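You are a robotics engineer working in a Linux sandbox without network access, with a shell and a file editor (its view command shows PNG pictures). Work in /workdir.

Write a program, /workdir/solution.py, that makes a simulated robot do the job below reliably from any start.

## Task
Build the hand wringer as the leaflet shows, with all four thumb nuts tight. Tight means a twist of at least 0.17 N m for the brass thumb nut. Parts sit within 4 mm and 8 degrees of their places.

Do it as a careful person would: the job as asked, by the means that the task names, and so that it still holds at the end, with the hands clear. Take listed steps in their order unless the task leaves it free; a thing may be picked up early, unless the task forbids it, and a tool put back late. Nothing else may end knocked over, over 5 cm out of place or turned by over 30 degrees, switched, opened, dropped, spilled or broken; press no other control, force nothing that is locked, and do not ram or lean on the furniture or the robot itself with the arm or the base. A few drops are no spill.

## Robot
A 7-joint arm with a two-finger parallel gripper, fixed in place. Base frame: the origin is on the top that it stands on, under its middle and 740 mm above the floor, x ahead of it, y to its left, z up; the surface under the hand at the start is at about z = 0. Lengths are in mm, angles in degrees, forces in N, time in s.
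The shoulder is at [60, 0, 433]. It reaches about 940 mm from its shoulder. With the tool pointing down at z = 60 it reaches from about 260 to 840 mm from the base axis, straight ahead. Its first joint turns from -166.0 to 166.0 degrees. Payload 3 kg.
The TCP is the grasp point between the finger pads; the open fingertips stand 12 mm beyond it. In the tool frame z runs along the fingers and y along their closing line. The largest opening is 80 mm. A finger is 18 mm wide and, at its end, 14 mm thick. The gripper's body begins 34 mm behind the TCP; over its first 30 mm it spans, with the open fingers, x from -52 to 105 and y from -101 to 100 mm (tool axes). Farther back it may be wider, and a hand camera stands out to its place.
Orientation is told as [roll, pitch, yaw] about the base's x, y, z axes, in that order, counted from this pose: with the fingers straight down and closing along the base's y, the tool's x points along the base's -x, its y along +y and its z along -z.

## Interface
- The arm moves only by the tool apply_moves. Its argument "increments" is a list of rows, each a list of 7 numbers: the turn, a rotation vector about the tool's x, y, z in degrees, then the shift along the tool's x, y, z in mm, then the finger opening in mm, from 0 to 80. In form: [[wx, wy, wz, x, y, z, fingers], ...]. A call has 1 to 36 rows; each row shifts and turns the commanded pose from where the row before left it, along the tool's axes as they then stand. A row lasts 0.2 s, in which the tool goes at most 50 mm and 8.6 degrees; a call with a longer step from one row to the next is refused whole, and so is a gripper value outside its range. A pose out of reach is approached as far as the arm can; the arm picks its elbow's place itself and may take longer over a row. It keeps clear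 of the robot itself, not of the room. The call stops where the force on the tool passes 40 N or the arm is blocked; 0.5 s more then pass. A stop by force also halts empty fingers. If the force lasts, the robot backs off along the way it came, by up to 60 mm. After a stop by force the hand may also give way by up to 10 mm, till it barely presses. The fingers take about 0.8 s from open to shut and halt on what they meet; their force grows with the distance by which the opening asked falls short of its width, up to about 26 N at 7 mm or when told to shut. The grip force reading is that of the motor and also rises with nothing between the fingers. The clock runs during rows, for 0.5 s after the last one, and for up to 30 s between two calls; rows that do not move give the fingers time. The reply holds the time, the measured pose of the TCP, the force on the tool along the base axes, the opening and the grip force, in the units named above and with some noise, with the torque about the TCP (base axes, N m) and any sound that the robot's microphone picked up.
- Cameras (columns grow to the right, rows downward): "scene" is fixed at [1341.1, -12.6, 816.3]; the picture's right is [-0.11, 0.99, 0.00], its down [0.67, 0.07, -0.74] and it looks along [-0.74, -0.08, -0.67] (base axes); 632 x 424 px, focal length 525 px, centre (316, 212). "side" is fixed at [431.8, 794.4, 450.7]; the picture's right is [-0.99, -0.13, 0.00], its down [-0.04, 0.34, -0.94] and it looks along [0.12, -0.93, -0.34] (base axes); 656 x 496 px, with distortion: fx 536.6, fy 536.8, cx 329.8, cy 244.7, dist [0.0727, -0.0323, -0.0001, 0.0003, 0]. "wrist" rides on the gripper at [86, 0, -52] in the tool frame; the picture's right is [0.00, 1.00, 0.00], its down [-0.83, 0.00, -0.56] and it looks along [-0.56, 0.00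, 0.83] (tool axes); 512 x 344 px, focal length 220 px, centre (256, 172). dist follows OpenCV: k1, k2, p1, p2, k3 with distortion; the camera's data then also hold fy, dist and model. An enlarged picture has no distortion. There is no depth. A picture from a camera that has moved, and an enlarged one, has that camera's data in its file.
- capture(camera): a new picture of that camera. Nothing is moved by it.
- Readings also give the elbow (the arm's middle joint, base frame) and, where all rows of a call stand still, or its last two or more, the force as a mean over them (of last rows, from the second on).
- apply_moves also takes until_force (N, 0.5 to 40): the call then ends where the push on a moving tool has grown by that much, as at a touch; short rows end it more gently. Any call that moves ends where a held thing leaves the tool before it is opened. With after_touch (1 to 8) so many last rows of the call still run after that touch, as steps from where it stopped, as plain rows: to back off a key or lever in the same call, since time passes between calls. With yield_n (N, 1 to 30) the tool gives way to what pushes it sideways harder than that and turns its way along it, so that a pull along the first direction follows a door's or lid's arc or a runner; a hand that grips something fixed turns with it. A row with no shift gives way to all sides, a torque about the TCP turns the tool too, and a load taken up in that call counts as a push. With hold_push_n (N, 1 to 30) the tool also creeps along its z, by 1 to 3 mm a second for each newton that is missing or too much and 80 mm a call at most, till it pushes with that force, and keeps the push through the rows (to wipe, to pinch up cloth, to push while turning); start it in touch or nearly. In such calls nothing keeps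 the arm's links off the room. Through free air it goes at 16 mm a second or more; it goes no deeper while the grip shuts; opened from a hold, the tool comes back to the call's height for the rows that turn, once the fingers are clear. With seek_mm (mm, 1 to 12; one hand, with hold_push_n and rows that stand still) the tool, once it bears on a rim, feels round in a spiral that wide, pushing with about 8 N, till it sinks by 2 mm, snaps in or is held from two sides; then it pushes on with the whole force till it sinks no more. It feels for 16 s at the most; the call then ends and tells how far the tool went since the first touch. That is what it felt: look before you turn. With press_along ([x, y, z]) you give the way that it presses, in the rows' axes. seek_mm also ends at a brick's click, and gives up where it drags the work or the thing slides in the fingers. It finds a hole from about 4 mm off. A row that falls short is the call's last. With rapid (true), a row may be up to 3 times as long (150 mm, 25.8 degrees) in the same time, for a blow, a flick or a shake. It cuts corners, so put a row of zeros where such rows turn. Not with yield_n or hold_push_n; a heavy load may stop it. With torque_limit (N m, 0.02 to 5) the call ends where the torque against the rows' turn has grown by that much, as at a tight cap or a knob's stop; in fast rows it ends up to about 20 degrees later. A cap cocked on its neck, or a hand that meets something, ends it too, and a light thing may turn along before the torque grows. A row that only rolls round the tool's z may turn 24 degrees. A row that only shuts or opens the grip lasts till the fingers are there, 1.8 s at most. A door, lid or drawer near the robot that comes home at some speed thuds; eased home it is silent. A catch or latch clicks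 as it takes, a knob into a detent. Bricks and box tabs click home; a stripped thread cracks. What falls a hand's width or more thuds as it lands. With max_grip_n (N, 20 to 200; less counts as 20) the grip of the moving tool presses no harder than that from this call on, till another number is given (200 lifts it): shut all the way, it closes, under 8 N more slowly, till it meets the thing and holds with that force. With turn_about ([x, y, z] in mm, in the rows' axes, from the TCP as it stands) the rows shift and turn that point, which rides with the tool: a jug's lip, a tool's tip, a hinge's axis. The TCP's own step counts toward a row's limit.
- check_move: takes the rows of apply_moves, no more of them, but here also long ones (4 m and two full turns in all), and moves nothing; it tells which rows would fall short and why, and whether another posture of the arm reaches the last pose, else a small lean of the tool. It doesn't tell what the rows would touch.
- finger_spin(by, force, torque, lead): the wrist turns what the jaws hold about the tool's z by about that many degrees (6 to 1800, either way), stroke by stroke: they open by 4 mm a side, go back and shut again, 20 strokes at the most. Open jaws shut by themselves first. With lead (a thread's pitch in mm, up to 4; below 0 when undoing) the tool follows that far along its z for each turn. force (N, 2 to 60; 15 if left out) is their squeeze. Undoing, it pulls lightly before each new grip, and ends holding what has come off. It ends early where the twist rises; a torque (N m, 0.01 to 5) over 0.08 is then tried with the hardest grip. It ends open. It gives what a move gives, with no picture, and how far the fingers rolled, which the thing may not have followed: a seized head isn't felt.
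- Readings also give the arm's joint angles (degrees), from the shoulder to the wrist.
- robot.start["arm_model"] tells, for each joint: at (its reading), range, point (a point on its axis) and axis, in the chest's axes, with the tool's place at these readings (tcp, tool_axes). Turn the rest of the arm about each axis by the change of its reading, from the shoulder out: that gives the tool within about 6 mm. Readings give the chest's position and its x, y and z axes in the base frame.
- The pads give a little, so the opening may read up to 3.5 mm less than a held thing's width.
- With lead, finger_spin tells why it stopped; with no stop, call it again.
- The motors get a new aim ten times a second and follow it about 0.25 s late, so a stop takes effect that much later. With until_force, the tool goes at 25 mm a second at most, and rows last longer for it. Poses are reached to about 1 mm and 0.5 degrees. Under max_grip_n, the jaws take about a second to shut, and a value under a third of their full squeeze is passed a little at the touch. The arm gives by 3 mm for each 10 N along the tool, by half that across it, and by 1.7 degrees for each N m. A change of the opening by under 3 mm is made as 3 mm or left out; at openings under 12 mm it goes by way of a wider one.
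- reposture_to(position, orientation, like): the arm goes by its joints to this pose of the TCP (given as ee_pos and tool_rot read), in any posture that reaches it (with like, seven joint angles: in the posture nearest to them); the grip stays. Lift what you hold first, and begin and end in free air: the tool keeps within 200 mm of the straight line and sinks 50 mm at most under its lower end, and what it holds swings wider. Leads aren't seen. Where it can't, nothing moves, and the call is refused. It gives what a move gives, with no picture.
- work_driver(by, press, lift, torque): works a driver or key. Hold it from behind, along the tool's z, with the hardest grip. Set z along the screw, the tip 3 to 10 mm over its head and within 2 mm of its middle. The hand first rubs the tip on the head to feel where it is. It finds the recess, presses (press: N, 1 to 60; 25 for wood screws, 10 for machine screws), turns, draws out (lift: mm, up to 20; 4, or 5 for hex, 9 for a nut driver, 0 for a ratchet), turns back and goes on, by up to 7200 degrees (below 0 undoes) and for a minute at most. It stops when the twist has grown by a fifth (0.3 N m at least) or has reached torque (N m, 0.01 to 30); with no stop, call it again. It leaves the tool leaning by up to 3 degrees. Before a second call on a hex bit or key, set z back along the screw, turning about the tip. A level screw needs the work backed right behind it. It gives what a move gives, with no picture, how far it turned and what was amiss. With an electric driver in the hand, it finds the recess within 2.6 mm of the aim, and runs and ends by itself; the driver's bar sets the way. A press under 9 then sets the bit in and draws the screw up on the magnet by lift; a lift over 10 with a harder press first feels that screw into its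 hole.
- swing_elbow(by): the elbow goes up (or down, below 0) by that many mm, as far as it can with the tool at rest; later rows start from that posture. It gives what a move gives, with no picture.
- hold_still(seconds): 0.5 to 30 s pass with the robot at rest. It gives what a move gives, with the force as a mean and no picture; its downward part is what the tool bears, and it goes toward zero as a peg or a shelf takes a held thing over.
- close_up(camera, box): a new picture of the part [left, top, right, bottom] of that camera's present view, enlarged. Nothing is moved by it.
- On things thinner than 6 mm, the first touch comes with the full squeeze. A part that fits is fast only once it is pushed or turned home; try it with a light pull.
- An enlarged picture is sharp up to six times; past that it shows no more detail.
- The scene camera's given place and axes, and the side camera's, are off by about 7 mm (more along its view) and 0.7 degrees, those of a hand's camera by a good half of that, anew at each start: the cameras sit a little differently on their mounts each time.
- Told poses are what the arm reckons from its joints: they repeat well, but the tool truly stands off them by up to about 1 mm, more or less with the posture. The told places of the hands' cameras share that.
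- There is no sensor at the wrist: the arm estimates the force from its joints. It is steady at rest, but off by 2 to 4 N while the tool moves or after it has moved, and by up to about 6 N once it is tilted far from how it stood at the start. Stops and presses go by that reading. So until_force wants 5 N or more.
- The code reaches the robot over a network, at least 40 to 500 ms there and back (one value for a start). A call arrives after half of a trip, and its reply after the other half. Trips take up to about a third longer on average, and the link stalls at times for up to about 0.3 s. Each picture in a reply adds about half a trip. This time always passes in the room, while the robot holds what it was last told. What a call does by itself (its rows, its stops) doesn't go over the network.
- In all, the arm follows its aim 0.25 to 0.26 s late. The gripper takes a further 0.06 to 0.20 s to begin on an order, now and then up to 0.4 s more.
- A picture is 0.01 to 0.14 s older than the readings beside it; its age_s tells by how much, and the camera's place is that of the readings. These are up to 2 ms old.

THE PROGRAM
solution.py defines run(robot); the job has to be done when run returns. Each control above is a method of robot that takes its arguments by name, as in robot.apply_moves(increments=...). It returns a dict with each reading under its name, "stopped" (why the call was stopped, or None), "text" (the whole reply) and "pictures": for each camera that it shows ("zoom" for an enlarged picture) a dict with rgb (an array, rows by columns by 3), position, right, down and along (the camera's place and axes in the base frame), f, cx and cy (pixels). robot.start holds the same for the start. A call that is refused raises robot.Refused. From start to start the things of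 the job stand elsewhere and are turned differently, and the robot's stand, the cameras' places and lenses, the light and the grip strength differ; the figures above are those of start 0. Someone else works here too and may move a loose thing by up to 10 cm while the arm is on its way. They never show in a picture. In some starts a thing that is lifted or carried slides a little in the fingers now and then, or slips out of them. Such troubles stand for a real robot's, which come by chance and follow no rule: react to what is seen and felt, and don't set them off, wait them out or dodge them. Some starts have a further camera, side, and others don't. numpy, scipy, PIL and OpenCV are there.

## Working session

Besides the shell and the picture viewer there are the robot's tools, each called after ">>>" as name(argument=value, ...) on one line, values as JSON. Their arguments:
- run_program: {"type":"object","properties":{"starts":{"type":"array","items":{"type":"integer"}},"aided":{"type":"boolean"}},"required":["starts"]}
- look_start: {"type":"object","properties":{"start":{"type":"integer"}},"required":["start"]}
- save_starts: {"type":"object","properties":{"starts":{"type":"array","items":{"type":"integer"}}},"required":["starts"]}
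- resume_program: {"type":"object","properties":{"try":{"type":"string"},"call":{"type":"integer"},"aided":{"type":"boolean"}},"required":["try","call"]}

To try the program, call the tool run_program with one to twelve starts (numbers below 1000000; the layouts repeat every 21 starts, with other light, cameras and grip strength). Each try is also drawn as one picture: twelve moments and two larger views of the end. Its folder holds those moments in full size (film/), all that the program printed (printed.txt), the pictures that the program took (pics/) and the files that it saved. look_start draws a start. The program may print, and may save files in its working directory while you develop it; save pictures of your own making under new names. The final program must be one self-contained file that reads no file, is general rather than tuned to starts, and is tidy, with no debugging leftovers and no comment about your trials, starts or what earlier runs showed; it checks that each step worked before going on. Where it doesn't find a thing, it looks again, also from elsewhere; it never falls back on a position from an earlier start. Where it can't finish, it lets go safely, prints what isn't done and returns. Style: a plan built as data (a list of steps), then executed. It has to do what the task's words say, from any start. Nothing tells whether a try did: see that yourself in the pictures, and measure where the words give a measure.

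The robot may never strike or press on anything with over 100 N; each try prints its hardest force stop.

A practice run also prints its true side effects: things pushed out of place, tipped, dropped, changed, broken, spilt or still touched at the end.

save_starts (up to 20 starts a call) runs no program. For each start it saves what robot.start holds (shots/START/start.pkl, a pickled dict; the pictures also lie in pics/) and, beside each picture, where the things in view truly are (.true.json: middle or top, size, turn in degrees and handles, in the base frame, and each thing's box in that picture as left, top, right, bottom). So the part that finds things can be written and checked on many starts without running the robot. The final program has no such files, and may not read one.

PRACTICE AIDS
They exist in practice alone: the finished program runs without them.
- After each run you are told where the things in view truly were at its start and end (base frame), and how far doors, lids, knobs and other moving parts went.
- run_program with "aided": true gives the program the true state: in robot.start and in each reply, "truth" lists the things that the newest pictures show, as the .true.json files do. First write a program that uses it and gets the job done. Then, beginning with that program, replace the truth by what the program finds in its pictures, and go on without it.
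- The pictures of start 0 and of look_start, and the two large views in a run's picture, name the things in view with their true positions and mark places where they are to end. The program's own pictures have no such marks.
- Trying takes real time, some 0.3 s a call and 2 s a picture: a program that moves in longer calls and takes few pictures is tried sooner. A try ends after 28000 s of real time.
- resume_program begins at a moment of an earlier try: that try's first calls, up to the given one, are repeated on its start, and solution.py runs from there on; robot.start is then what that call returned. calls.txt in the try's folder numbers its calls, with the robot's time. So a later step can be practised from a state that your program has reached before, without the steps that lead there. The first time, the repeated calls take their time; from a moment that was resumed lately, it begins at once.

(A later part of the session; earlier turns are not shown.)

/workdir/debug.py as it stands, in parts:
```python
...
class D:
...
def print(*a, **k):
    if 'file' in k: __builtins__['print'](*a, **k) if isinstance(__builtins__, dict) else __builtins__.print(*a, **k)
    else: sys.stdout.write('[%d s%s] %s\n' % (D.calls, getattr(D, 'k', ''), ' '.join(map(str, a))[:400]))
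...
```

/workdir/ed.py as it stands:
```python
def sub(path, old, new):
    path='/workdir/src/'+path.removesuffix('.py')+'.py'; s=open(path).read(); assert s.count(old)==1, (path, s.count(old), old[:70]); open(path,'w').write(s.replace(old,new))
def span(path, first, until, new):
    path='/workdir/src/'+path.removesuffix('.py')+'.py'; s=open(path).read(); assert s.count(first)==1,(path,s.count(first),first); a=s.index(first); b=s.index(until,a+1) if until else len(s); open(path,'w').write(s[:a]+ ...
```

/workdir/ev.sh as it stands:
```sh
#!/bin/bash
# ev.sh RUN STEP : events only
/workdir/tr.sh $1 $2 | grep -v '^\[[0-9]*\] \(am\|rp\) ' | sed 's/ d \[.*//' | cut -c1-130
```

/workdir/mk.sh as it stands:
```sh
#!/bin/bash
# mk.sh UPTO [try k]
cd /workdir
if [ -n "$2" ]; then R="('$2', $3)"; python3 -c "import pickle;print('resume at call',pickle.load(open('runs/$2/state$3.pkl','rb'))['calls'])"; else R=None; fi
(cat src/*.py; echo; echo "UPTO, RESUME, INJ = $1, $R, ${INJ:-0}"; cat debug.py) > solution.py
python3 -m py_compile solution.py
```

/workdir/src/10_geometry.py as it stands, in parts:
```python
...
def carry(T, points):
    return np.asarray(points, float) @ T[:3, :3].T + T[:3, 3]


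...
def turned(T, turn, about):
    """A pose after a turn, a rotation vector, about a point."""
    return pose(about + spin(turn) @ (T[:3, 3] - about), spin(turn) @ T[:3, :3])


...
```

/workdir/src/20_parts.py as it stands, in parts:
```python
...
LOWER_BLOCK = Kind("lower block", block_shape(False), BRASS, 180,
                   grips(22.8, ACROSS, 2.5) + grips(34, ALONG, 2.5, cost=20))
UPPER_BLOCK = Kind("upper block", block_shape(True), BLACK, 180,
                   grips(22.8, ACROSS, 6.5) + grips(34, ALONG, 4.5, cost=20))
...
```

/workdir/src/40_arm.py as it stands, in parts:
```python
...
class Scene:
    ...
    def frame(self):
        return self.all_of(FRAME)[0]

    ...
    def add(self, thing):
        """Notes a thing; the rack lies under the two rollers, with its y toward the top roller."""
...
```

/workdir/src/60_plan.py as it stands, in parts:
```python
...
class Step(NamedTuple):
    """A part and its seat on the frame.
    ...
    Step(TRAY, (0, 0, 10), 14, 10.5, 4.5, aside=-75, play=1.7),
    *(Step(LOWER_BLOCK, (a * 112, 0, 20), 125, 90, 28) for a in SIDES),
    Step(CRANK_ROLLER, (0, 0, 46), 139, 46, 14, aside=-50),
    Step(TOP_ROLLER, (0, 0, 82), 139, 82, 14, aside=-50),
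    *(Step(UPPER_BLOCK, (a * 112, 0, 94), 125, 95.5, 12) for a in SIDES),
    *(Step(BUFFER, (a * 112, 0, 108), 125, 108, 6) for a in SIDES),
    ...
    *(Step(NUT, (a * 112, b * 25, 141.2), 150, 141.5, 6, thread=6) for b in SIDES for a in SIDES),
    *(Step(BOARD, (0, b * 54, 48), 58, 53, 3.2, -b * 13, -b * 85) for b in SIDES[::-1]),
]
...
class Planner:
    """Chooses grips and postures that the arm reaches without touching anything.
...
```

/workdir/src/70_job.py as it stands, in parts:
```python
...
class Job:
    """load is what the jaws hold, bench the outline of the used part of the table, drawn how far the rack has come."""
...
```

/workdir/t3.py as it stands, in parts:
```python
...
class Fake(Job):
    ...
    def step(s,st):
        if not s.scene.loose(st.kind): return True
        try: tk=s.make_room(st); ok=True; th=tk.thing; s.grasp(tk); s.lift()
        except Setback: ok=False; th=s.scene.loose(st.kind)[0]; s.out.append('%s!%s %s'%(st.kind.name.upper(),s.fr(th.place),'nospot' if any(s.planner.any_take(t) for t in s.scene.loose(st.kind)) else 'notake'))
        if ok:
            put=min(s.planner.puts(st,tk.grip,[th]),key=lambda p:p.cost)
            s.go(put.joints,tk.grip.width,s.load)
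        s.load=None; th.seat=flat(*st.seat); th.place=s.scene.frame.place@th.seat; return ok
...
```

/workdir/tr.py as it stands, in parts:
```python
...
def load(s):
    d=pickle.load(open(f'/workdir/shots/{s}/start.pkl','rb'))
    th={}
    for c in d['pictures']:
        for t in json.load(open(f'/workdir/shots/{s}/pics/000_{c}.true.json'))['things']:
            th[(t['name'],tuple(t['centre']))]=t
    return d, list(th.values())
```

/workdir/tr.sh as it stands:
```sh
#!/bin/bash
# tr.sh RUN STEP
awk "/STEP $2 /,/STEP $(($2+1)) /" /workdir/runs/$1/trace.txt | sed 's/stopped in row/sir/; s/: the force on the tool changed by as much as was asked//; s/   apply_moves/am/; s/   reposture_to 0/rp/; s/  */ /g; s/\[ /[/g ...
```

View /workdir/v/m.png

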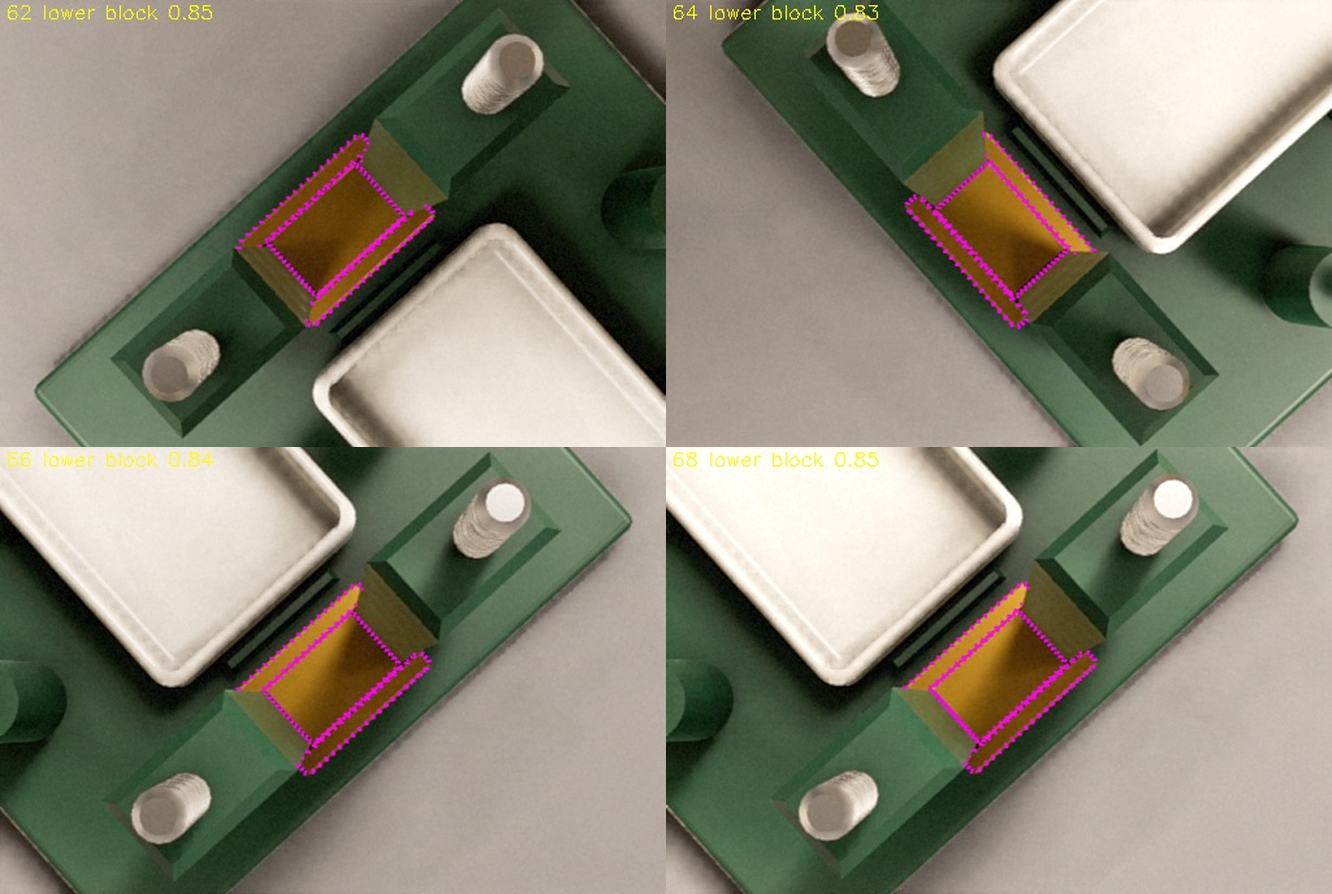

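```bash
cd /workdir; ./tr.sh 069_start137 8 | head -24; echo; ./tr.sh 069_start136 3 | awk '/\[16[5-9]\]|\[17[0-9]\]/' | head -30; echo;  ./ev.sh 069_start139 3 | head -20; grep -h "release" runs/069_*/trace.txt | python3 -c "
import sys,re,collections,numpy as np
R=collections.defaultdict(list)
for l in sys.stdin:
    m=re.match(r'\[\d+\] release (.*) \[(.*)\]',l); R[m[1]].append([float(x) for x in m[2].split()])
for k,v in R.items():
    v=np.array(v); print(k,len(v),'abs xy p50/p90/max',np.percentile(np.abs(v[:,:2]),[50,90,100],axis=0).T.round(2).tolist())
"
```

```text
[327] STEP 8 rubber buffer at (112, 0) real 754
[328] am 1 t690 [562.7 -373.1 168.4] [-0.2 34.9 -64.8] F [1.1 -1.2 -1. ] w 30.8 g 0.0 q [-41 54 0 74 13 85 19] 
[329] am 4 t692 [562.9 -372. 214.5] [-0.2 34.9 -64.9] F [2.1 0.6 -0.9] w 30.8 g 0.1 q [-41 49 0 75 13 89 20] 
[330] rp t696 [296.3 34. 80.6] [-0.1 14.9 -15.2] F [0. 0. -0.6] w 30.8 g 0.1 q [18 23 0 164 56 10 -22] 
[332] fit 131 rubber buffer pic 95 score 0.82 at [280.53 37.88 -0.22] yaw 0.0 d [0.17 -0.14 -0.22] [-0.04 -0.07 0. ] 0.1s
[333] am 3 t700 [290.7 35. 55.6] [-0.1 15. -15.2] F [0.3 0.1 0.1] w 30.8 g 0.1 q [11 30 8 161 64 5 -30] 
[334] am 8 10.0 t703 [280.5 38.4 17.5] [-0.1 15. -15.2] F [0.9 -0.3 -0.1] w 30.8 g 0.0 q [-4 42 21 156 71 -8 -42] 
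[335] am 1 t705 [280.5 38.4 17.4] [-0.1 15. -15.2] F [1. -0.3 -0.2] w 0.0 g 27.3 q [-4 42 21 156 71 -8 -42] 
[336] am 1 t706 [280.5 38.4 17.4] [-0.1 15. -15.2] F [1. -0.3 -0.2] w 31.0 g 0.0 q [-4 42 21 156 71 -8 -42] 
[336] SETBACK the jaws have not closed on the rubber buffer
[337] am 5 15 t708 [280.9 39. 42.6] [-0.1 15. -15.2] F [-0.1 0.2 -0.6] w 31.0 g 0.0 q [6 34 14 159 71 0 -37] 
[338] rp t711 [324.5 44.6 260.6] [-0.1 35.1 -16.3] F [-0.7 -0.4 -0.1] w 31.0 g 0.1 q [1 -9 2 157 12 67 11] 
[341] fit 132 yoke pic 97 score 0.86 at [268.65 -21.32 0.06] yaw 38.9 d [-0.17 0. 0.06] [0. -0. -0.09] 0.2s
[341] fit 133 yoke pic 97 score 0.86 at [268.65 -21.31 0.09] yaw 38.9 d [0. 0.01 0.03] [0. -0.01 0.02] 0.1s
[342] fit 134 rubber buffer pic 98 score 0.02 at [281.19 41.04 0. ] yaw 0.0 d [0.67 3.15 0. ] [-0. 0. -0.] 0.1s
[343] rp t718 [343.3 118.9 140. ] [0. 20.1 -6.7] F [0. -0.9 -0.9] w 31.0 g 0.0 q [21 11 0 159 19 30 10] 
[346] rp t726 [374.4 114.5 134.1] [0.2 0. 173.6] F [1.5 0. -1.1] w 31.0 g 0.1 q [20 13 0 165 -3 2 -151] 
[349] rp t733 [336.3 125.9 139.7] [0.1 19.8 83.2] F [0.1 1.6 -1. ] w 31.0 g 0.0 q [27 10 -1 161 -41 26 -18] 
[351] examine 135 rubber buffer 3 score 0.88 [336.6 119.5 7.8] up [-0. 0.01 1. ] 5s
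[351] truth rubber buffer [337.0, 120.0, 8.0] tilt 0
[352] am 1 t741 [336.3 126. 139.7] [0.1 19.8 83.2] F [0.1 1.7 -1. ] w 31.0 g 0.0 q [27 10 -1 161 -41 26 -18] 
[353] rp t743 [336.9 119.7 80.6] [0.1 0.1 45.1] F [-0.4 -0.6 -1.7] w 31.0 g 0.1 q [24 26 -3 166 -6 -12 -17] 
[355] fit 136 rubber buffer pic 102 score 0.85 at [336.62 119.57 -0.24] yaw -0.0 d [0.03 0.1 -0.24] [0.1 -0.08 -0. ] 0.1s
[356] am 3 t747 [336.3 119.6 54.3] [0.1 0.2 45.2] F [-0.5 0.2 0.3] w 31.0 g 0.1 q [25 33 -3 163 -6 -16 -17] 

[165] rp t247 [796.9 165.3 214.7] [-0.1 18.1 -96.7] F [-1.2 0.1 1.6] w 48.3 g 0.1 q [10 50 0 77 23 50 92] 
[166] am 5 t248 [796.8 165.4 158.3] [0. 18.1 -96.6] F [0.6 -1.8 3.3] w 48.3 g 0.0 q [10 56 0 75 24 46 90] 
[168] fit 78 crank roller pic 56 score 0.80 at [802.91 218.71 39.18] yaw -96.7 d [1.4 -0.19 -0.82] [-0. 0.09 0.07] 1.0s
[168] fit 79 crank roller pic 56 score 0.79 at [802.9 218.35 38.78] yaw -96.7 d [0.36 0.03 -0.4 ] [-0. 0.03 -0.01] 0.9s
[169] am 5 t252 [798.5 179. 113.2] [0. 18.1 -96.6] F [-0.7 -1. 1.7] w 48.3 g 0.2 q [10 62 1 71 24 44 90] 
[170] am 15 10.0 t256 [800.8 200.5 43.6] [0. 18.1 -96.6] F [-0.5 -1.7 3.6] w 48.3 g 0.1 q [12 73 1 60 24 43 92] 
[171] am 1 t257 [800.6 200.5 43.9] [0. 18.1 -96.6] F [-0.1 -1.7 3.4] w 35.7 g 24.2 q [12 73 1 60 24 43 92] 
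[172] am 6 25 t259 [800.5 199.9 73.4] [-0.1 18.1 -96.6] F [0.3 -0.1 -5. ] w 35.7 g 24.0 q [12 69 1 64 24 44 92] 
[173] am 10 t262 [800.3 199.7 214.7] [-0.1 18.1 -96.6] F [0. -2.1 -5.5] w 35.7 g 24.2 q [13 52 -1 74 23 51 95] 
[174] rp t269 [518.8 159.9 290.3] [-0.2 18.2 -167.9] F [-0.3 -0.5 -4.1] w 35.0 g 24.5 q [22 -2 -4 151 -9 12 -166] 
[175] am 8 t272 [519.2 159.6 204.8] [-0.2 18.2 -167.9] F [-0.2 -0.2 -2.2] w 35.0 g 23.8 q [23 14 -7 150 -20 -2 -156] 
[176] am 4 t273 [509.1 208.8 204.7] [-0.2 18.1 -167.9] F [-1.4 -3.2 -4.7] w 35.0 g 23.8 q [35 15 -13 148 -22 0 -147] 
[178] fit 80 crank roller pic 57 score 0.22 at [527.6 213.03 200.81] yaw -168.7 d [-0.01 0.3 0.02] [-0.12 -0.01 -0.82] 0.1s
[178] fit 81 crank roller pic 57 score 0.59 at [527.73 212.58 192.57] yaw -168.6 d [0. 0.82 -8.22] [0.1 3.65 -0.68] 0.4s
[178] fit 82 crank roller pic 57 score 0.40 at [578.52 222.79 196.07] yaw -168.4 d [-51.93 0.04 -0.04] [0.02 -0.65 0.18] 0.5s
[178] SETBACK the crank roller has slid in the jaws
[179] am 5 15 t276 [509. 209. 229.4] [-0.2 18.1 -168. ] F [-2.1 -1.9 -4.3] w 35.0 g 23.7 q [33 10 -10 149 -21 4 -148] 

[153] STEP 3 crank roller at (0, 0) real 361
[158] fit 87 top roller pic 60 score 0.85 at [747.56 -389.81 40.36] yaw 59.9
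[158] fit 88 top roller pic 60 score 0.85 at [747.58 -389.75 40.46] yaw 59.9
[162] release top roller [41.27 14.96 -0.15]
[169] fit 89 crank roller pic 61 score 0.79 at [773.29 -406.04 39.57] yaw -120.2
[169] fit 90 crank roller pic 61 score 0.78 at [773.03 -406.83 38.96] yaw -120.2
[169] SETBACK the crank roller has to be taken another way
[174] fit 91 crank roller pic 62 score 0.79 at [773.02 -406.25 39.61] yaw -120.2
[174] fit 92 crank roller pic 62 score 0.80 at [772.6 -407.21 38.96] yaw -120.1
[184] fit 93 crank roller pic 63 score 0.72 at [572.54 -268.42 202.61] yaw 130.7
[184] fit 94 crank roller pic 63 score 0.78 at [574.48 -270.64 202.75] yaw 130.6
[184] fit 95 crank roller pic 63 score 0.81 at [576.28 -272.77 202.83] yaw 130.6
[185] fit 96 frame pic 64 score 0.80 at [574.1 -269.74 0.37] yaw 130.7
[189] fit 97 crank roller pic 65 score 0.80 at [573.53 -268.29 146.66] yaw 130.6
[189] fit 98 crank roller pic 65 score 0.81 at [574.3 -269.18 146.74] yaw 130.5
[189] fit 99 crank roller pic 65 score 0.35 at [621.46 -324.42 146.02] yaw 130.4
[190] fit 100 frame pic 66 score 0.77 at [573.92 -269.22 -0.07] yaw 130.8
[193] release crank roller [-1.17 -0.29 0.27]
[199] fit 101 frame pic 67 score 0.68 at [574.31 -269.14 -0.44] yaw 130.6
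[200] fit 102 crank roller pic 68 score 0.78 at [574.51 -269.11 46.35] yaw 130.6
drip tray 18 abs xy p50/p90/max [[0.22, 0.86, 2.09], [0.21, 0.52, 0.64]]
lower block 27 abs xy p50/p90/max [[0.26, 0.43, 0.6], [0.16, 0.47, 0.71]]
crank roller 13 abs xy p50/p90/max [[0.37, 1.1, 1.48], [0.29, 0.61, 1.03]]
top roller 27 abs xy p50/p90/max [[14.28, 47.45, 74.44], [2.06, 14.67, 27.76]]
upper block 28 abs xy p50/p90/max [[0.26, 0.56, 0.63], [0.22, 0.61, 0.82]]
rubber buffer 25 abs xy p50/p90/max [[0.31, 0.62, 1.75], [0.25, 0.85, 3.25]]
yoke 25 abs xy p50/p90/max [[0.29, 0.67, 0.87], [0.21, 0.51, 0.66]]
thumb nut 54 abs xy p50/p90/max [[0.2, 0.54, 1.28], [0.22, 0.46, 0.64]]
feed board 28 abs xy p50/p90/max [[0.22, 0.42, 0.73], [0.24, 0.55, 0.62]]
```

```bash
cd /workdir; cat probe.py mkp.sh; python3 - <<'E'
from ed import *
sub('60_plan','Step(LOWER_BLOCK, (a * 112, 0, 20), 125, 90, 28)','Step(LOWER_BLOCK, (a * 112, 0, 20), 125, 90, 28, play=6.5)')
sub('60_plan','Step(UPPER_BLOCK, (a * 112, 0, 94), 125, 95.5, 12)','Step(UPPER_BLOCK, (a * 112, 0, 94), 125, 95.5, 12, play=5)')
sub('60_plan','58, 53, 3.2, -b * 13, -b * 85)','58, 53, 3.2, -b * 13, -b * 85, play=2.2)')
E
grep -n "play=" src/60_plan.py; for r in 138 140 142; do python3 -c "import pickle;print($r,pickle.load(open('runs/069_start$r/state15.pkl','rb'))['calls'])"; done
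```

```text
_os, _bi = Planner.over_seat, Job.build_in
D.off = None; D.first = True
def over_seat(self, step, turn, height):
    r = _os(self, step, turn, height)
    return r if D.off is None else shifted(r, self.scene.frame.place[:3, :3] @ D.off)
def build_in(self, step):
    if D.first:
        D.off = np.array([(3.2, 0, 0), (0, 3.2, 0), (-3.2, 0, 0), (0, -3.2, 0)][D.rng.integers(4)]); print('off', D.off)
    D.first = False
    try: _bi(self, step._replace(slack=20) if D.off is not None else step)
    finally:
        if D.off is not None and step._replace(slack=20) in self.built: self.built[step] = self.built.pop(step._replace(slack=20))
        D.off = None
Planner.over_seat, Job.build_in = over_seat, build_in
#!/bin/bash
# mkp.sh UPTO [try k] : like mk.sh, with probe.py appended
cd /workdir; ./mk.sh "$@"; cat probe.py >> solution.py; python3 -m py_compile solution.py
27:    Step(TRAY, (0, 0, 10), 14, 10.5, 4.5, aside=-75, play=1.7),
28:    *(Step(LOWER_BLOCK, (a * 112, 0, 20), 125, 90, 28, play=6.5) for a in SIDES),
31:    *(Step(UPPER_BLOCK, (a * 112, 0, 94), 125, 95.5, 12, play=5) for a in SIDES),
35:    *(Step(BOARD, (0, b * 54, 48), 58, 53, 3.2, -b * 13, -b * 85, play=2.2) for b in SIDES[::-1]),
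138 626
140 655
142 651
```

```bash
cd /workdir; cat > probe.py <<'E'
_os, _bi = Planner.over_seat, Job.build_in
D.off = None; D.done = set()
def over_seat(self, step, turn, height):
    r = _os(self, step, turn, height)
    if D.off is None: return r
    return turned(r, D.off[0] * Z, carry(self.scene.frame.place, (D.off[1], step.seat[1], 0)))
def build_in(self, step):
    if step not in D.done:
        D.off = (D.rng.choice([-1.6, 1.6]), D.rng.choice([-70, 70])); print('off', D.off)
    D.done.add(step)
    try: _bi(self, step._replace(slack=20) if D.off is not None else step)
    finally:
        if D.off is not None and step._replace(slack=20) in self.built: self.built[step] = self.built.pop(step._replace(slack=20))
        D.off = None
Planner.over_seat, Job.build_in = over_seat, build_in
E
./mkp.sh 17 069_start138 15
```

```text
resume at call 626
```

>>> resume_program(try="069_start138", call=626, aided=true)

```text
start 138: the program ran to its end; ended at 1456 s after 60 calls; force stops 0; side effects: none; picture: runs/070_start138/film.png
truly, at the start (base frame, mm): wringer frame middle [439.0, -237.0, 75.0], turned 125.0 degrees; drip tray middle [256.0, 130.0, 7.0], turned -118.0 degrees; crank roller middle [776.0, -416.0, 40.0], turned -133.0 degrees; top roller middle [742.0, -346.0, 40.0], turned -133.0 degrees; lower block middle [444.0, -3.0, 7.0], turned 136.0 degrees; upper block middle [389.0, 13.0, 11.0], turned 161.0 degrees; rubber buffer middle [409.0, 86.0, 8.0], turned 126.0 degrees; cheek yoke middle [310.0, -7.0, 5.0], turned -114.0 degrees; feed board middle [658.0, -131.0, 5.0], turned 124.0 degrees; lower block middle [469.0, 82.0, 7.0], turned 130.0 degrees; upper block middle [344.0, 44.0, 11.0], turned 122.0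 degrees; rubber buffer middle [335.0, 96.0, 8.0], turned 145.0 degrees; cheek yoke middle [256.0, -22.0, 5.0], turned -140.0 degrees; feed board middle [600.0, -177.0, 5.0], turned 135.0 degrees; brass thumb nut middle [219.0, -141.0, 7.0], turned 164.0 degrees; brass thumb nut middle [294.0, -95.0, 7.0], turned 115.0 degrees
truly, at the end (base frame, mm): wringer frame middle [439.0, -237.0, 75.0], turned 125.0 degrees; drip tray middle [438.0, -237.0, 17.0], turned 125.0 degrees; crank roller middle [422.0, -214.0, 46.0], turned 125.0 degrees; top roller middle [438.0, -237.0, 82.0], turned 125.0 degrees; lower block middle [503.0, -329.0, 27.0], turned 125.0 degrees; upper block middle [502.0, -329.0, 105.0], turned 125.0 degrees; rubber buffer middle [502.0, -329.0, 115.0], turned 127.0 degrees; cheek yoke middle [502.0, -329.0, 130.0], turned -55.0 degrees; feed board middle [394.0, -267.0, 53.0], turned 125.0 degrees; lower block middle [374.0, -145.0, 27.0], turned 125.0 degrees; upper block middle [374.0, -145.0, 105.0], turned 125.0 degrees; rubber buffer middle [374.0, -145.0, 115.0], turned -165.0 degrees; cheek yoke middle [375.0, -146.0, 130.0], turned -55.0 degrees; feed board middle [483.0, -206.0, 53.0], turned 125.0 degrees; brass thumb nut middle [482.0, -343.0, 142.0], turned -152.0 degrees; brass thumb nut middle [354.0, -159.0, 142.0], turned -98.0 degrees
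[634 s15] off (np.float64(1.6), np.int64(70))
[634 s15] Setback: the feed board can't be built in with this grip.
[664 s16] off (np.float64(1.6), np.int64(-70))
[664 s16] Setback: the feed board can't be built in with this grip.
[686 s16] DONE
[686 s16] calls 686 real 93
```

```bash
cd /workdir; cat > probe.py <<'E'
_os, _bi, _puts = Planner.over_seat, Job.build_in, Planner.puts
D.off = None; D.done = set()
def over_seat(self, step, turn, height):
    r = _os(self, step, turn, height)
    if D.off is None: return r
    return turned(r, D.off[0] * Z, carry(self.scene.frame.place, (D.off[1], step.seat[1], 0)))
def puts(self, *a):
    off, D.off = D.off, None
    r = list(_puts(self, *a)); D.off = off
    return r
def build_in(self, step):
    if step not in D.done:
        x = int(D.rng.choice([-70, 70])); D.off = (-1.5 * np.sign(x * step.seat[1]), x); print('off', D.off)
    D.done.add(step)
    try: _bi(self, step._replace(slack=20) if D.off is not None else step)
    finally:
        if D.off is not None and step._replace(slack=20) in self.built: self.built[step] = self.built.pop(step._replace(slack=20))
        D.off = None
Planner.over_seat, Job.build_in, Planner.puts = over_seat, build_in, puts
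E
./mkp.sh 17 069_start138 15
```

```text
resume at call 626
```

>>> resume_program(try="069_start138", call=626, aided=true)

```text
start 138: the program ran to its end; ended at 3648 s after 1071 calls; force stops 0; side effects: none; picture: runs/071_start138/film.png
truly, at the start (base frame, mm): wringer frame middle [439.0, -237.0, 75.0], turned 125.0 degrees; drip tray middle [256.0, 130.0, 7.0], turned -118.0 degrees; crank roller middle [776.0, -416.0, 40.0], turned -133.0 degrees; top roller middle [742.0, -346.0, 40.0], turned -133.0 degrees; lower block middle [444.0, -3.0, 7.0], turned 136.0 degrees; upper block middle [389.0, 13.0, 11.0], turned 161.0 degrees; rubber buffer middle [409.0, 86.0, 8.0], turned 126.0 degrees; cheek yoke middle [310.0, -7.0, 5.0], turned -114.0 degrees; feed board middle [658.0, -131.0, 5.0], turned 124.0 degrees; lower block middle [469.0, 82.0, 7.0], turned 130.0 degrees; upper block middle [344.0, 44.0, 11.0], turned 122.0 degrees; rubber buffer middle [335.0, 96.0, 8.0], turned 145.0 degrees; cheek yoke middle [256.0, -22.0, 5.0], turned -140.0 degrees; feed board middle [600.0, -177.0, 5.0], turned 135.0 degrees; brass thumb nut middle [219.0, -141.0, 7.0], turned 164.0 degrees; brass thumb nut middle [294.0, -95.0, 7.0], turned 115.0 degrees
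truly, at the end (base frame, mm): wringer frame middle [439.0, -237.0, 75.0], turned 125.0 degrees; drip tray middle [438.0, -237.0, 17.0], turned 125.0 degrees; crank roller middle [422.0, -214.0, 46.0], turned 125.0 degrees; top roller middle [438.0, -237.0, 82.0], turned 125.0 degrees; lower block middle [503.0, -329.0, 27.0], turned 125.0 degrees; upper block middle [502.0, -329.0, 105.0], turned 125.0 degrees; rubber buffer middle [502.0, -329.0, 115.0], turned 127.0 degrees; cheek yoke middle [502.0, -329.0, 130.0], turned -55.0 degrees; feed board middle [395.0, -267.0, 53.0], turned 125.0 degrees; lower block middle [374.0, -145.0, 27.0], turned 125.0 degrees; upper block middle [374.0, -145.0, 105.0], turned 125.0 degrees; rubber buffer middle [374.0, -145.0, 115.0], turned -165.0 degrees; cheek yoke middle [375.0, -146.0, 130.0], turned -55.0 degrees; feed board middle [385.0, -268.0, 63.0], turned -56.0 degrees; brass thumb nut middle [482.0, -343.0, 142.0], turned -152.0 degrees; brass thumb nut middle [354.0, -159.0, 142.0], turned -98.0 degrees
[634 s15] off (np.float64(-1.5), 70)
[662 s15] Setback: the feed board doesn't sit in its seat.
[807 s15] Setback: the frame is no longer where it stood.
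[815 s15] Setback: the frame is no longer where it stood.
[1063 s15] Setback: the arm can't get at the feed board.
[1138 s15] Setback: the feed board has slid in the jaws.
[1160 s15] Setback: the feed board has slid in the jaws.
[1182 s15] Setback: the feed board has slid in the jaws.
[1228 s15] Setback: the feed board doesn't sit in its seat.
[1580 s15] Setback: the arm can't get at the feed board.
[1696 s15] Setback: the feed board is nowhere to be seen.
[1696 s15] GAVE UP
[1697 s15] calls 1697 real 1840
```

```bash
cd /workdir; ./tr.sh 071_start138 15 | awk -F'[][]' '$2>=634 && $2<=720' | cut -c1-170 | head -90
```

```text
[634] am 7 25 t1358 [657.2 -130.4 45.5] [0. -0.1 -55.9] F [0.5 1. -0.9] w 37.1 g 43.0 q [-11 50 -1 107 1 23 43] 
[635] am 12 t1362 [657.4 -129.9 215.1] [0. -0.1 -55.8] F [1.3 0. -1.3] w 37.1 g 43.4 q [-10 28 -2 114 1 38 43] 
[636] rp t1364 [390.6 -270. 214.7] [12.8 0.1 -55.3] F [1.3 0.1 -2.8] w 37.1 g 42.5 q [-40 5 1 152 32 23 -14] 
[637] am 3 t1366 [391.1 -269.6 180. ] [12.9 -0.2 -55.2] F [0.2 -0.8 -1.1] w 37.1 g 43.2 q [-41 11 3 150 40 18 -21] 
[638] am 6 t1368 [460.7 -221.2 179.8] [12.9 -0.2 -55.2] F [-1. 1.1 -1.2] w 37.1 g 42.8 q [-33 14 5 146 38 17 -8] 
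[640] fit 2 feed board pic 1 score 0.86 at [463.13 -219.76 164.8 ] yaw -55.4 d [0.12 -0.26 0.24] [-0.16 0.12 -0.18] 0.0s
[640] fit 3 feed board pic 1 score 0.86 at [463.08 -219.74 164.89] yaw -55.4 d [0.08 -0.27 0.34] [-0.27 0.15 -0.19] 0.1s
[640] fit 4 feed board pic 1 score 0.86 at [463.07 -219.77 164.89] yaw -55.4 d [0.02 -0.03 -0. ] [-0.14 -0. -0.01] 0.1s
[641] fit 5 frame pic 2 score 0.68 at [438.51 -237.16 -0.1 ] yaw 124.8 d [-0.07 -0.13 -0.1 ] [-0.04 0.01 -0.01] 0.4s
[642] am 9 t1374 [389.6 -270.5 176.8] [13. -0.3 -56.6] F [-0.6 -0.5 -2.1] w 37.1 g 43.6 q [-41 12 3 150 42 18 -21] 
[643] am 20 10.0 t1379 [389.6 -271.1 80.1] [13.1 -0.3 -56.6] F [0.9 0.6 -0.9] w 37.1 g 42.3 q [-50 31 14 142 58 6 -40] 
[645] fit 6 feed board pic 3 score 0.88 at [392.49 -269.51 65.26] yaw -56.7 d [-0.1 0.11 0.31] [0.02 0.13 0.03] 0.1s
[645] fit 7 feed board pic 3 score 0.87 at [392.44 -269.48 65.37] yaw -56.6 d [-0.16 0.11 0.42] [0.05 0.15 0.03] 0.2s
[645] fit 8 feed board pic 3 score 0.87 at [392.43 -269.46 65.39] yaw -56.6 d [-0.02 0.01 0.02] [-0.01 0. 0.01] 0.1s
[646] am 1 t1382 [389.6 -271.4 75.7] [13. -0.3 -56.6] F [0.8 -0.4 -1. ] w 37.1 g 42.9 q [-51 32 15 141 59 5 -40] 
[647] am 9 12 t1385 [390.2 -270.5 70.1] [13.2 -0.6 -56.5] F [0.1 2.6 4.2] w 37.1 g 43.0 q [-51 34 15 140 62 4 -43] 
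[647] release feed board [-0.32 1.33 7.31]
[648] am 1 t1387 [390.1 -270.5 69.9] [13.2 -0.5 -56.6] F [0.8 0.2 -1. ] w 43.1 g 0.1 q [-51 34 15 140 62 5 -43] 
[649] am 6 15 t1389 [390.4 -270.8 95. ] [13.2 -0.5 -56.6] F [-1. 0.8 -1.4] w 43.1 g 0.2 q [-48 28 12 143 58 8 -39] 
[650] am 8 t1391 [390.6 -271.3 200.1] [13.2 -0.5 -56.6] F [0.9 0.2 -2. ] w 43.1 g 0.1 q [-38 8 0 151 38 21 -17] 
[651] rp t1394 [394.8 -272.1 217.6] [0. 20.1 -9.1] F [1.1 0.6 -1.7] w 43.1 g 0.0 q [-35 11 -1 138 -12 50 -18] 
[653] fit 9 frame pic 4 score 0.77 at [438.5 -236.84 0.25] yaw 124.9 d [0.26 -0.17 0.25] [-0.09 0.01 0.02] 0.6s
[654] fit 10 feed board pic 5 score 0.90 at [392.76 -269.93 55.44] yaw -56.7 d [1.01 -2.37 3.27] [3.16 -1.17 -1.54] 0.2s
[654] inspect feed board [0.9 5.85 3.71]
[655] rp t1400 [391.6 -273.1 217.9] [0.3 20. -99.2] F [-0.1 0.9 -2.4] w 43.1 g 0.1 q [-42 9 -2 142 25 43 35] 
[657] fit 11 frame pic 6 score 0.80 at [438.47 -236.69 0.38] yaw 124.9 d [0.14 -0.07 0.38] [-0.06 -0.02 0.01] 0.5s
[658] fit 12 feed board pic 7 score 0.94 at [392.55 -269.45 53.91] yaw -57.1 d [0.6 -2.36 1.59] [-2.09 -2.55 -2.04] 0.2s
[658] inspect feed board [0.94 4.63 3.88]
[659] rp t1407 [393.7 -267.2 217.6] [0.1 20.1 81.1] F [0.5 -1. -2.5] w 43.1 g 0.0 q [-37 4 -2 152 -54 21 -70] 
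[661] fit 13 frame pic 8 score 0.75 at [438.47 -237.14 -0.18] yaw 124.9 d [-0.37 0.26 -0.18] [-0.07 -0.01 -0.02] 0.5s
[662] fit 14 feed board pic 9 score 0.95 at [392.46 -269.8 54.52] yaw -57.2 d [0.49 -2.36 2.77] [2.63 -3.95 -1.92] 0.2s
[662] inspect feed board [0.95 5.23 5.12]
[662] SETBACK the feed board doesn't sit in its seat
[663] am 5 15 t1413 [394. -266.7 242.4] [0.1 20.1 81.1] F [-0.4 0.4 -1.4] w 43.1 g 0.0 q [-37 0 -2 153 -47 24 -76] 
[664] rp t1414 [396.6 -262.9 217.6] [0. 20.1 81.5] F [0.9 0.8 -1.2] w 43.1 g 0.2 q [-37 4 -2 152 -54 21 -70] 
[666] fit 15 frame pic 10 score 0.78 at [438.54 -237.03 -0.38] yaw 124.9 d [0.05 -0.12 -0.38] [-0.06 -0. 0.01] 0.4s
[667] fit 16 feed board pic 11 score 0.95 at [392.71 -269.72 53.83] yaw 123.0 d [-0.61 2.23 2.28] [-2.08 3.52 -1.85] 0.3s
[667] inspect feed board [0.95 4.75 4.49]
[668] rp t1420 [398.1 -266.5 216.5] [0.2 19.8 -8.7] F [2.5 0.7 -2.2] w 43.1 g 0.0 q [-34 11 -2 138 -11 49 -18] 
[670] fit 17 frame pic 12 score 0.78 at [438.48 -236.83 0.28] yaw 124.9 d [0.19 -0.07 0.28] [-0.11 0.03 0.01] 0.5s
[671] fit 18 feed board pic 13 score 0.92 at [392.58 -269.78 55.26] yaw 123.3 d [-0.8 2.4 3.09] [-2.77 1.39 -1.54] 0.2s
[671] inspect feed board [0.92 5.67 3.46]
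[672] rp t1426 [394.2 -268.1 218.3] [-0.1 20. -98.4] F [-0.4 2.1 -1.4] w 43.1 g 0.1 q [-41 9 -2 142 24 44 35] 
[674] fit 19 frame pic 14 score 0.79 at [438.36 -236.79 0.34] yaw 124.9 d [0.1 0.08 0.34] [-0.04 -0.01 0. ] 0.5s
[675] fit 20 feed board pic 15 score 0.93 at [392.29 -269.51 53.67] yaw 122.9 d [-0.48 2.46 1.37] [2.48 2.79 -2.02] 0.2s
[675] inspect feed board [0.93 4.54 4.25]
[676] rp t1431 [340.3 -245.3 270.6] [0. 19.8 -72.5] F [2.6 1.2 -0.6] w 43.1 g 0.1 q [-42 -4 -3 148 11 54 20] 
[679] rp t1438 [390.9 -357. 210.7] [0. -0.2 80.7] F [0.6 0.3 -0.7] w 43.1 g 0.1 q [-47 13 0 140 0 27 -128] 
[682] rp t1444 [342. -233.5 211.3] [-0.2 -0.2 -39.2] F [-0.6 0. -1.8] w 43.1 g 0.1 q [-37 -2 -2 162 -1 20 0] 
[685] rp t1450 [450.5 -220.7 210.8] [-0.2 0.2 -129.3] F [0.1 1.3 -0.3] w 43.1 g 0.1 q [-27 8 -3 147 2 25 98] 
[687] examine 21 feed board 3 score 0.68 [392.7 -269.3 58.6] up [0.06 0.05 1. ] 5s
[687] truth feed board [393.0, -269.0, 58.0] tilt 4
[688] rp t1461 [764.9 -283.9 207.1] [-0.1 0.2 -117.6] F [-0.9 -0.5 -2.1] w 43.1 g 0.0 q [-22 54 0 69 0 57 96] 
[691] rp t1466 [660.8 -316.7 206.8] [0.1 0. -27.8] F [0.1 0.9 0.6] w 43.1 g 0.2 q [-28 39 0 96 0 45 0] 
[694] rp t1472 [694.1 -420.2 207. ] [0.1 0.1 62.2] F [-1.3 -0.3 -0.5] w 43.1 g 0.2 q [-34 54 1 68 -1 58 -95] 
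[696] examine 22 feed board 3 score 0.33 [747.7 -337.2 23.2] up [-0.04 0.78 0.63] 3s
[697] rp t1479 [567. -450.1 271. ] [-0.2 20. 50.1] F [1.4 -0.1 -0.8] w 43.1 g 0.1 q [-37 34 0 95 -25 54 -72] 
[700] rp t1484 [352.7 14.8 266.6] [-0.3 34.9 55.1] F [1.6 0.4 -0.6] w 43.1 g 0.0 q [13 -10 2 157 -24 63 -23] 
[703] rp t1489 [342.8 -291. 207. ] [0.1 -0.1 -10.3] F [-0.2 0.9 -1.7] w 43.1 g 0.1 q [-43 4 -2 155 1 21 -36] 
[706] rp t1495 [406.2 -378.9 206.8] [0.1 0. 79.8] F [-0.1 0.9 -0.5] w 43.1 g 0.0 q [-50 17 2 135 -1 29 -126] 
[709] rp t1502 [419.2 -295.2 221.3] [-0.1 20. -100.3] F [0.4 0. -1. ] w 43.1 g 0.1 q [-40 13 -3 136 24 46 37] 
[711] examine 23 feed board 3 score 0.66 [392.2 -269.6 58.5] up [0.06 0.02 1. ] 4s
[711] truth feed board [393.0, -269.0, 58.0] tilt 4
[712] rp t1511 [383.2 -269.1 197.8] [0.1 -0.1 -74.6] F [-0.3 0. -1.2] w 43.1 g 0.0 q [-38 7 -2 152 1 20 34] 
[715] rp t1519 [459.6 -396.8 197.9] [0.1 0.1 135.1] F [0.9 1.2 -1.6] w 43.1 g 0.0 q [-47 24 2 124 -2 32 -178] 
[718] rp t1526 [399.8 -349.5 212.7] [0. 20.1 45.3] F [1.1 1. -1.9] w 43.1 g 0.1 q [-41 14 -2 137 -36 35 -57] 
[720] examine 24 feed board 3 score 0.74 [392.3 -269.2 58.8] up [0.06 0.03 1. ] 4s
[720] truth feed board [393.0, -269.0, 58.0] tilt 4
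```

```bash
cd /workdir; ./ev.sh 071_start138 15 | grep -v " fit " | awk -F'[][]' '$2>=700' | head -90
```

```text
[711] examine 23 feed board 3 score 0.66 [392.2 -269.6 58.5] up [0.06 0.02 1. ] 4s
[711] truth feed board [393.0, -269.0, 58.0] tilt 4
[720] examine 24 feed board 3 score 0.74 [392.3 -269.2 58.8] up [0.06 0.03 1. ] 4s
[720] truth feed board [393.0, -269.0, 58.0] tilt 4
[729] examine 25 feed board 3 score 0.32 [402.3 -277.5 41. ] up [0.4 0.09 0.91] 4s
[729] truth feed board [393.0, -269.0, 58.0] tilt 4
[744] SETBACK the camera can't be brought there
[765] examine 26 feed board 3 score 0.11 [753.1 -339.2 14.8] up [0.03 0.78 0.63] 3s
[780] examine feed board nothing at [268.82 345.63 9.13]
[807] SETBACK the frame is no longer where it stood
[815] SETBACK the frame is no longer where it stood
[818] release feed board [-0.12 -0.62 0.46]
[833] examine 39 feed board 3 score 0.09 [727.6 -359.5 16.7] up [0. 0.92 0.39] 3s
[845] examine 40 feed board 3 score 0.25 [408.5 -297.5 54.3] up [0.25 -0.05 0.97] 5s
[845] truth feed board [393.0, -269.0, 58.0] tilt 4
[857] examine 41 feed board 3 score 0.72 [392.2 -268.9 58.7] up [0.06 0.03 1. ] 5s
[857] truth feed board [393.0, -269.0, 58.0] tilt 4
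[866] examine 42 feed board 3 score 0.03 [730.5 -358.9 14.2] up [-0.05 0.7 0.71] 3s
[881] examine 43 feed board 3 score 0.67 [392.8 -269.2 58.7] up [0.06 0.03 1. ] 5s
[881] truth feed board [393.0, -269.0, 58.0] tilt 4
[890] examine 44 feed board 3 score 0.08 [736.6 -391.7 14. ] up [0.05 -0.04 1. ] 3s
[905] examine 45 feed board 3 score 0.61 [407.4 -293. 60.8] up [0.06 0.04 1. ] 5s
[905] in_the_way feed board
[917] release feed board [-0.21 -0.51 0.3 ]
[920] in_the_way feed board
[930] release feed board [-0.31 -0.14 -0.1 ]
[933] in_the_way feed board
[943] release feed board [0.28 -0.72 0. ]
[946] in_the_way feed board
[956] release feed board [-0.12 -0.6 0.1 ]
[959] in_the_way feed board
[969] release feed board [0.56 0.54 -0.1 ]
[972] in_the_way feed board
[982] release feed board [-0.57 -0.19 -0.13]
[985] in_the_way feed board
[995] release feed board [0.22 -0.18 0.2 ]
[998] in_the_way feed board
[1008] release feed board [-0.98 -0.13 0.17]
[1011] in_the_way feed board
[1021] release feed board [-0.41 0.19 -0.2 ]
[1024] in_the_way feed board
[1034] release feed board [-0.97 -0.82 0.07]
[1037] in_the_way feed board
[1047] release feed board [-0.71 -0.27 0.3 ]
[1050] in_the_way feed board
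[1060] release feed board [0.32 -0.71 0. ]
[1063] SETBACK the arm can't get at the feed board
[1068] inspect feed board [0.78 3.9 3.48]
[1072] inspect feed board [0.49 4.48 3.8 ]
[1076] inspect feed board [0.51 5.85 2.25]
[1088] examine 76 feed board 3 score 0.65 [392.2 -269.4 58.4] up [0.06 0.03 1. ] 5s
[1088] truth feed board [393.0, -269.0, 58.0] tilt 4
[1097] examine 77 feed board 3 score 0.90 [611.3 -170.2 6. ] up [0. 0.01 1. ] 4s
[1097] truth feed board [612.0, -170.0, 5.0] tilt 0
[1109] examine 78 feed board 3 score 0.64 [392.8 -268.8 58.8] up [0.06 0.05 1. ] 4s
[1109] truth feed board [393.0, -269.0, 58.0] tilt 4
[1124] examine 79 feed board 3 score 0.62 [407.4 -292.8 60.9] up [0.06 0.04 1. ] 5s
[1138] SETBACK the feed board has slid in the jaws
[1143] release feed board [-0.22 -0.99 0.6 ]
[1160] SETBACK the feed board has slid in the jaws
[1165] release feed board [0.15 0.34 0.44]
[1182] SETBACK the feed board has slid in the jaws
[1187] release feed board [-0.51 0.18 0.92]
[1213] release feed board [-2.42 5.83 7.56]
[1220] inspect feed board [0.52 0.48 0.46]
[1224] inspect feed board [0.26 1.35 0.58]
[1228] inspect feed board [0.37 6.53 0.5 ]
[1228] SETBACK the feed board doesn't sit in its seat
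[1233] inspect feed board [0.41 6.16 0.58]
[1237] inspect feed board [0.61 0.52 1.2 ]
[1241] inspect feed board [0.46 1.41 0.66]
[1254] examine 118 feed board 3 score 0.74 [390.4 -273.3 64. ] up [-0. -0.01 1. ] 5s
[1254] truth feed board [394.0, -268.0, 53.0] tilt 0
[1254] truth feed board [391.0, -273.0, 63.0] tilt 0
[1287] examine 119 feed board 3 score 0.30 [730.2 -357.4 21.9] up [-0.03 0.89 0.46] 3s
[1308] in_the_way None
[1330] examine 122 feed board 3 score 0.15 [403.9 -291.8 75.2] up [-0.33 -0.02 0.94] 5s
[1330] truth feed board [394.0, -267.0, 53.0] tilt 0
[1330] truth feed board [386.0, -269.0, 63.0] tilt 0
[1342] examine 123 feed board 3 score 0.41 [401.6 -293. 63.9] up [-0.01 0.01 1. ] 5s
[1354] examine 124 feed board 3 score 0.43 [381.5 -289. 40.5] up [-0. -0.88 0.47] 4s
[1354] truth feed board [394.0, -267.0, 53.0] tilt 0
[1354] truth feed board [386.0, -269.0, 63.0] tilt 0
[1367] examine 125 feed board 3 score 0.58 [385.9 -269.5 63.3] up [0.01 -0.01 1. ] 5s
[1367] truth feed board [394.0, -267.0, 53.0] tilt 0
[1367] truth feed board [386.0, -269.0, 63.0] tilt 0
[1379] examine 126 feed board 3 score 0.02 [754.1 -332.3 13. ] up [-0.01 0.7 0.71] 3s
[1406] examine 127 feed board 3 score 0.18 [733.7 -359. 20.1] up [-0.07 -0.46 0.88] 3s
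[1424] examine 128 feed board 3 score 0.15 [726.2 -377.9 16.1] up [-0.08 0.03 1. ] 4s
[1433] in_the_way None
```

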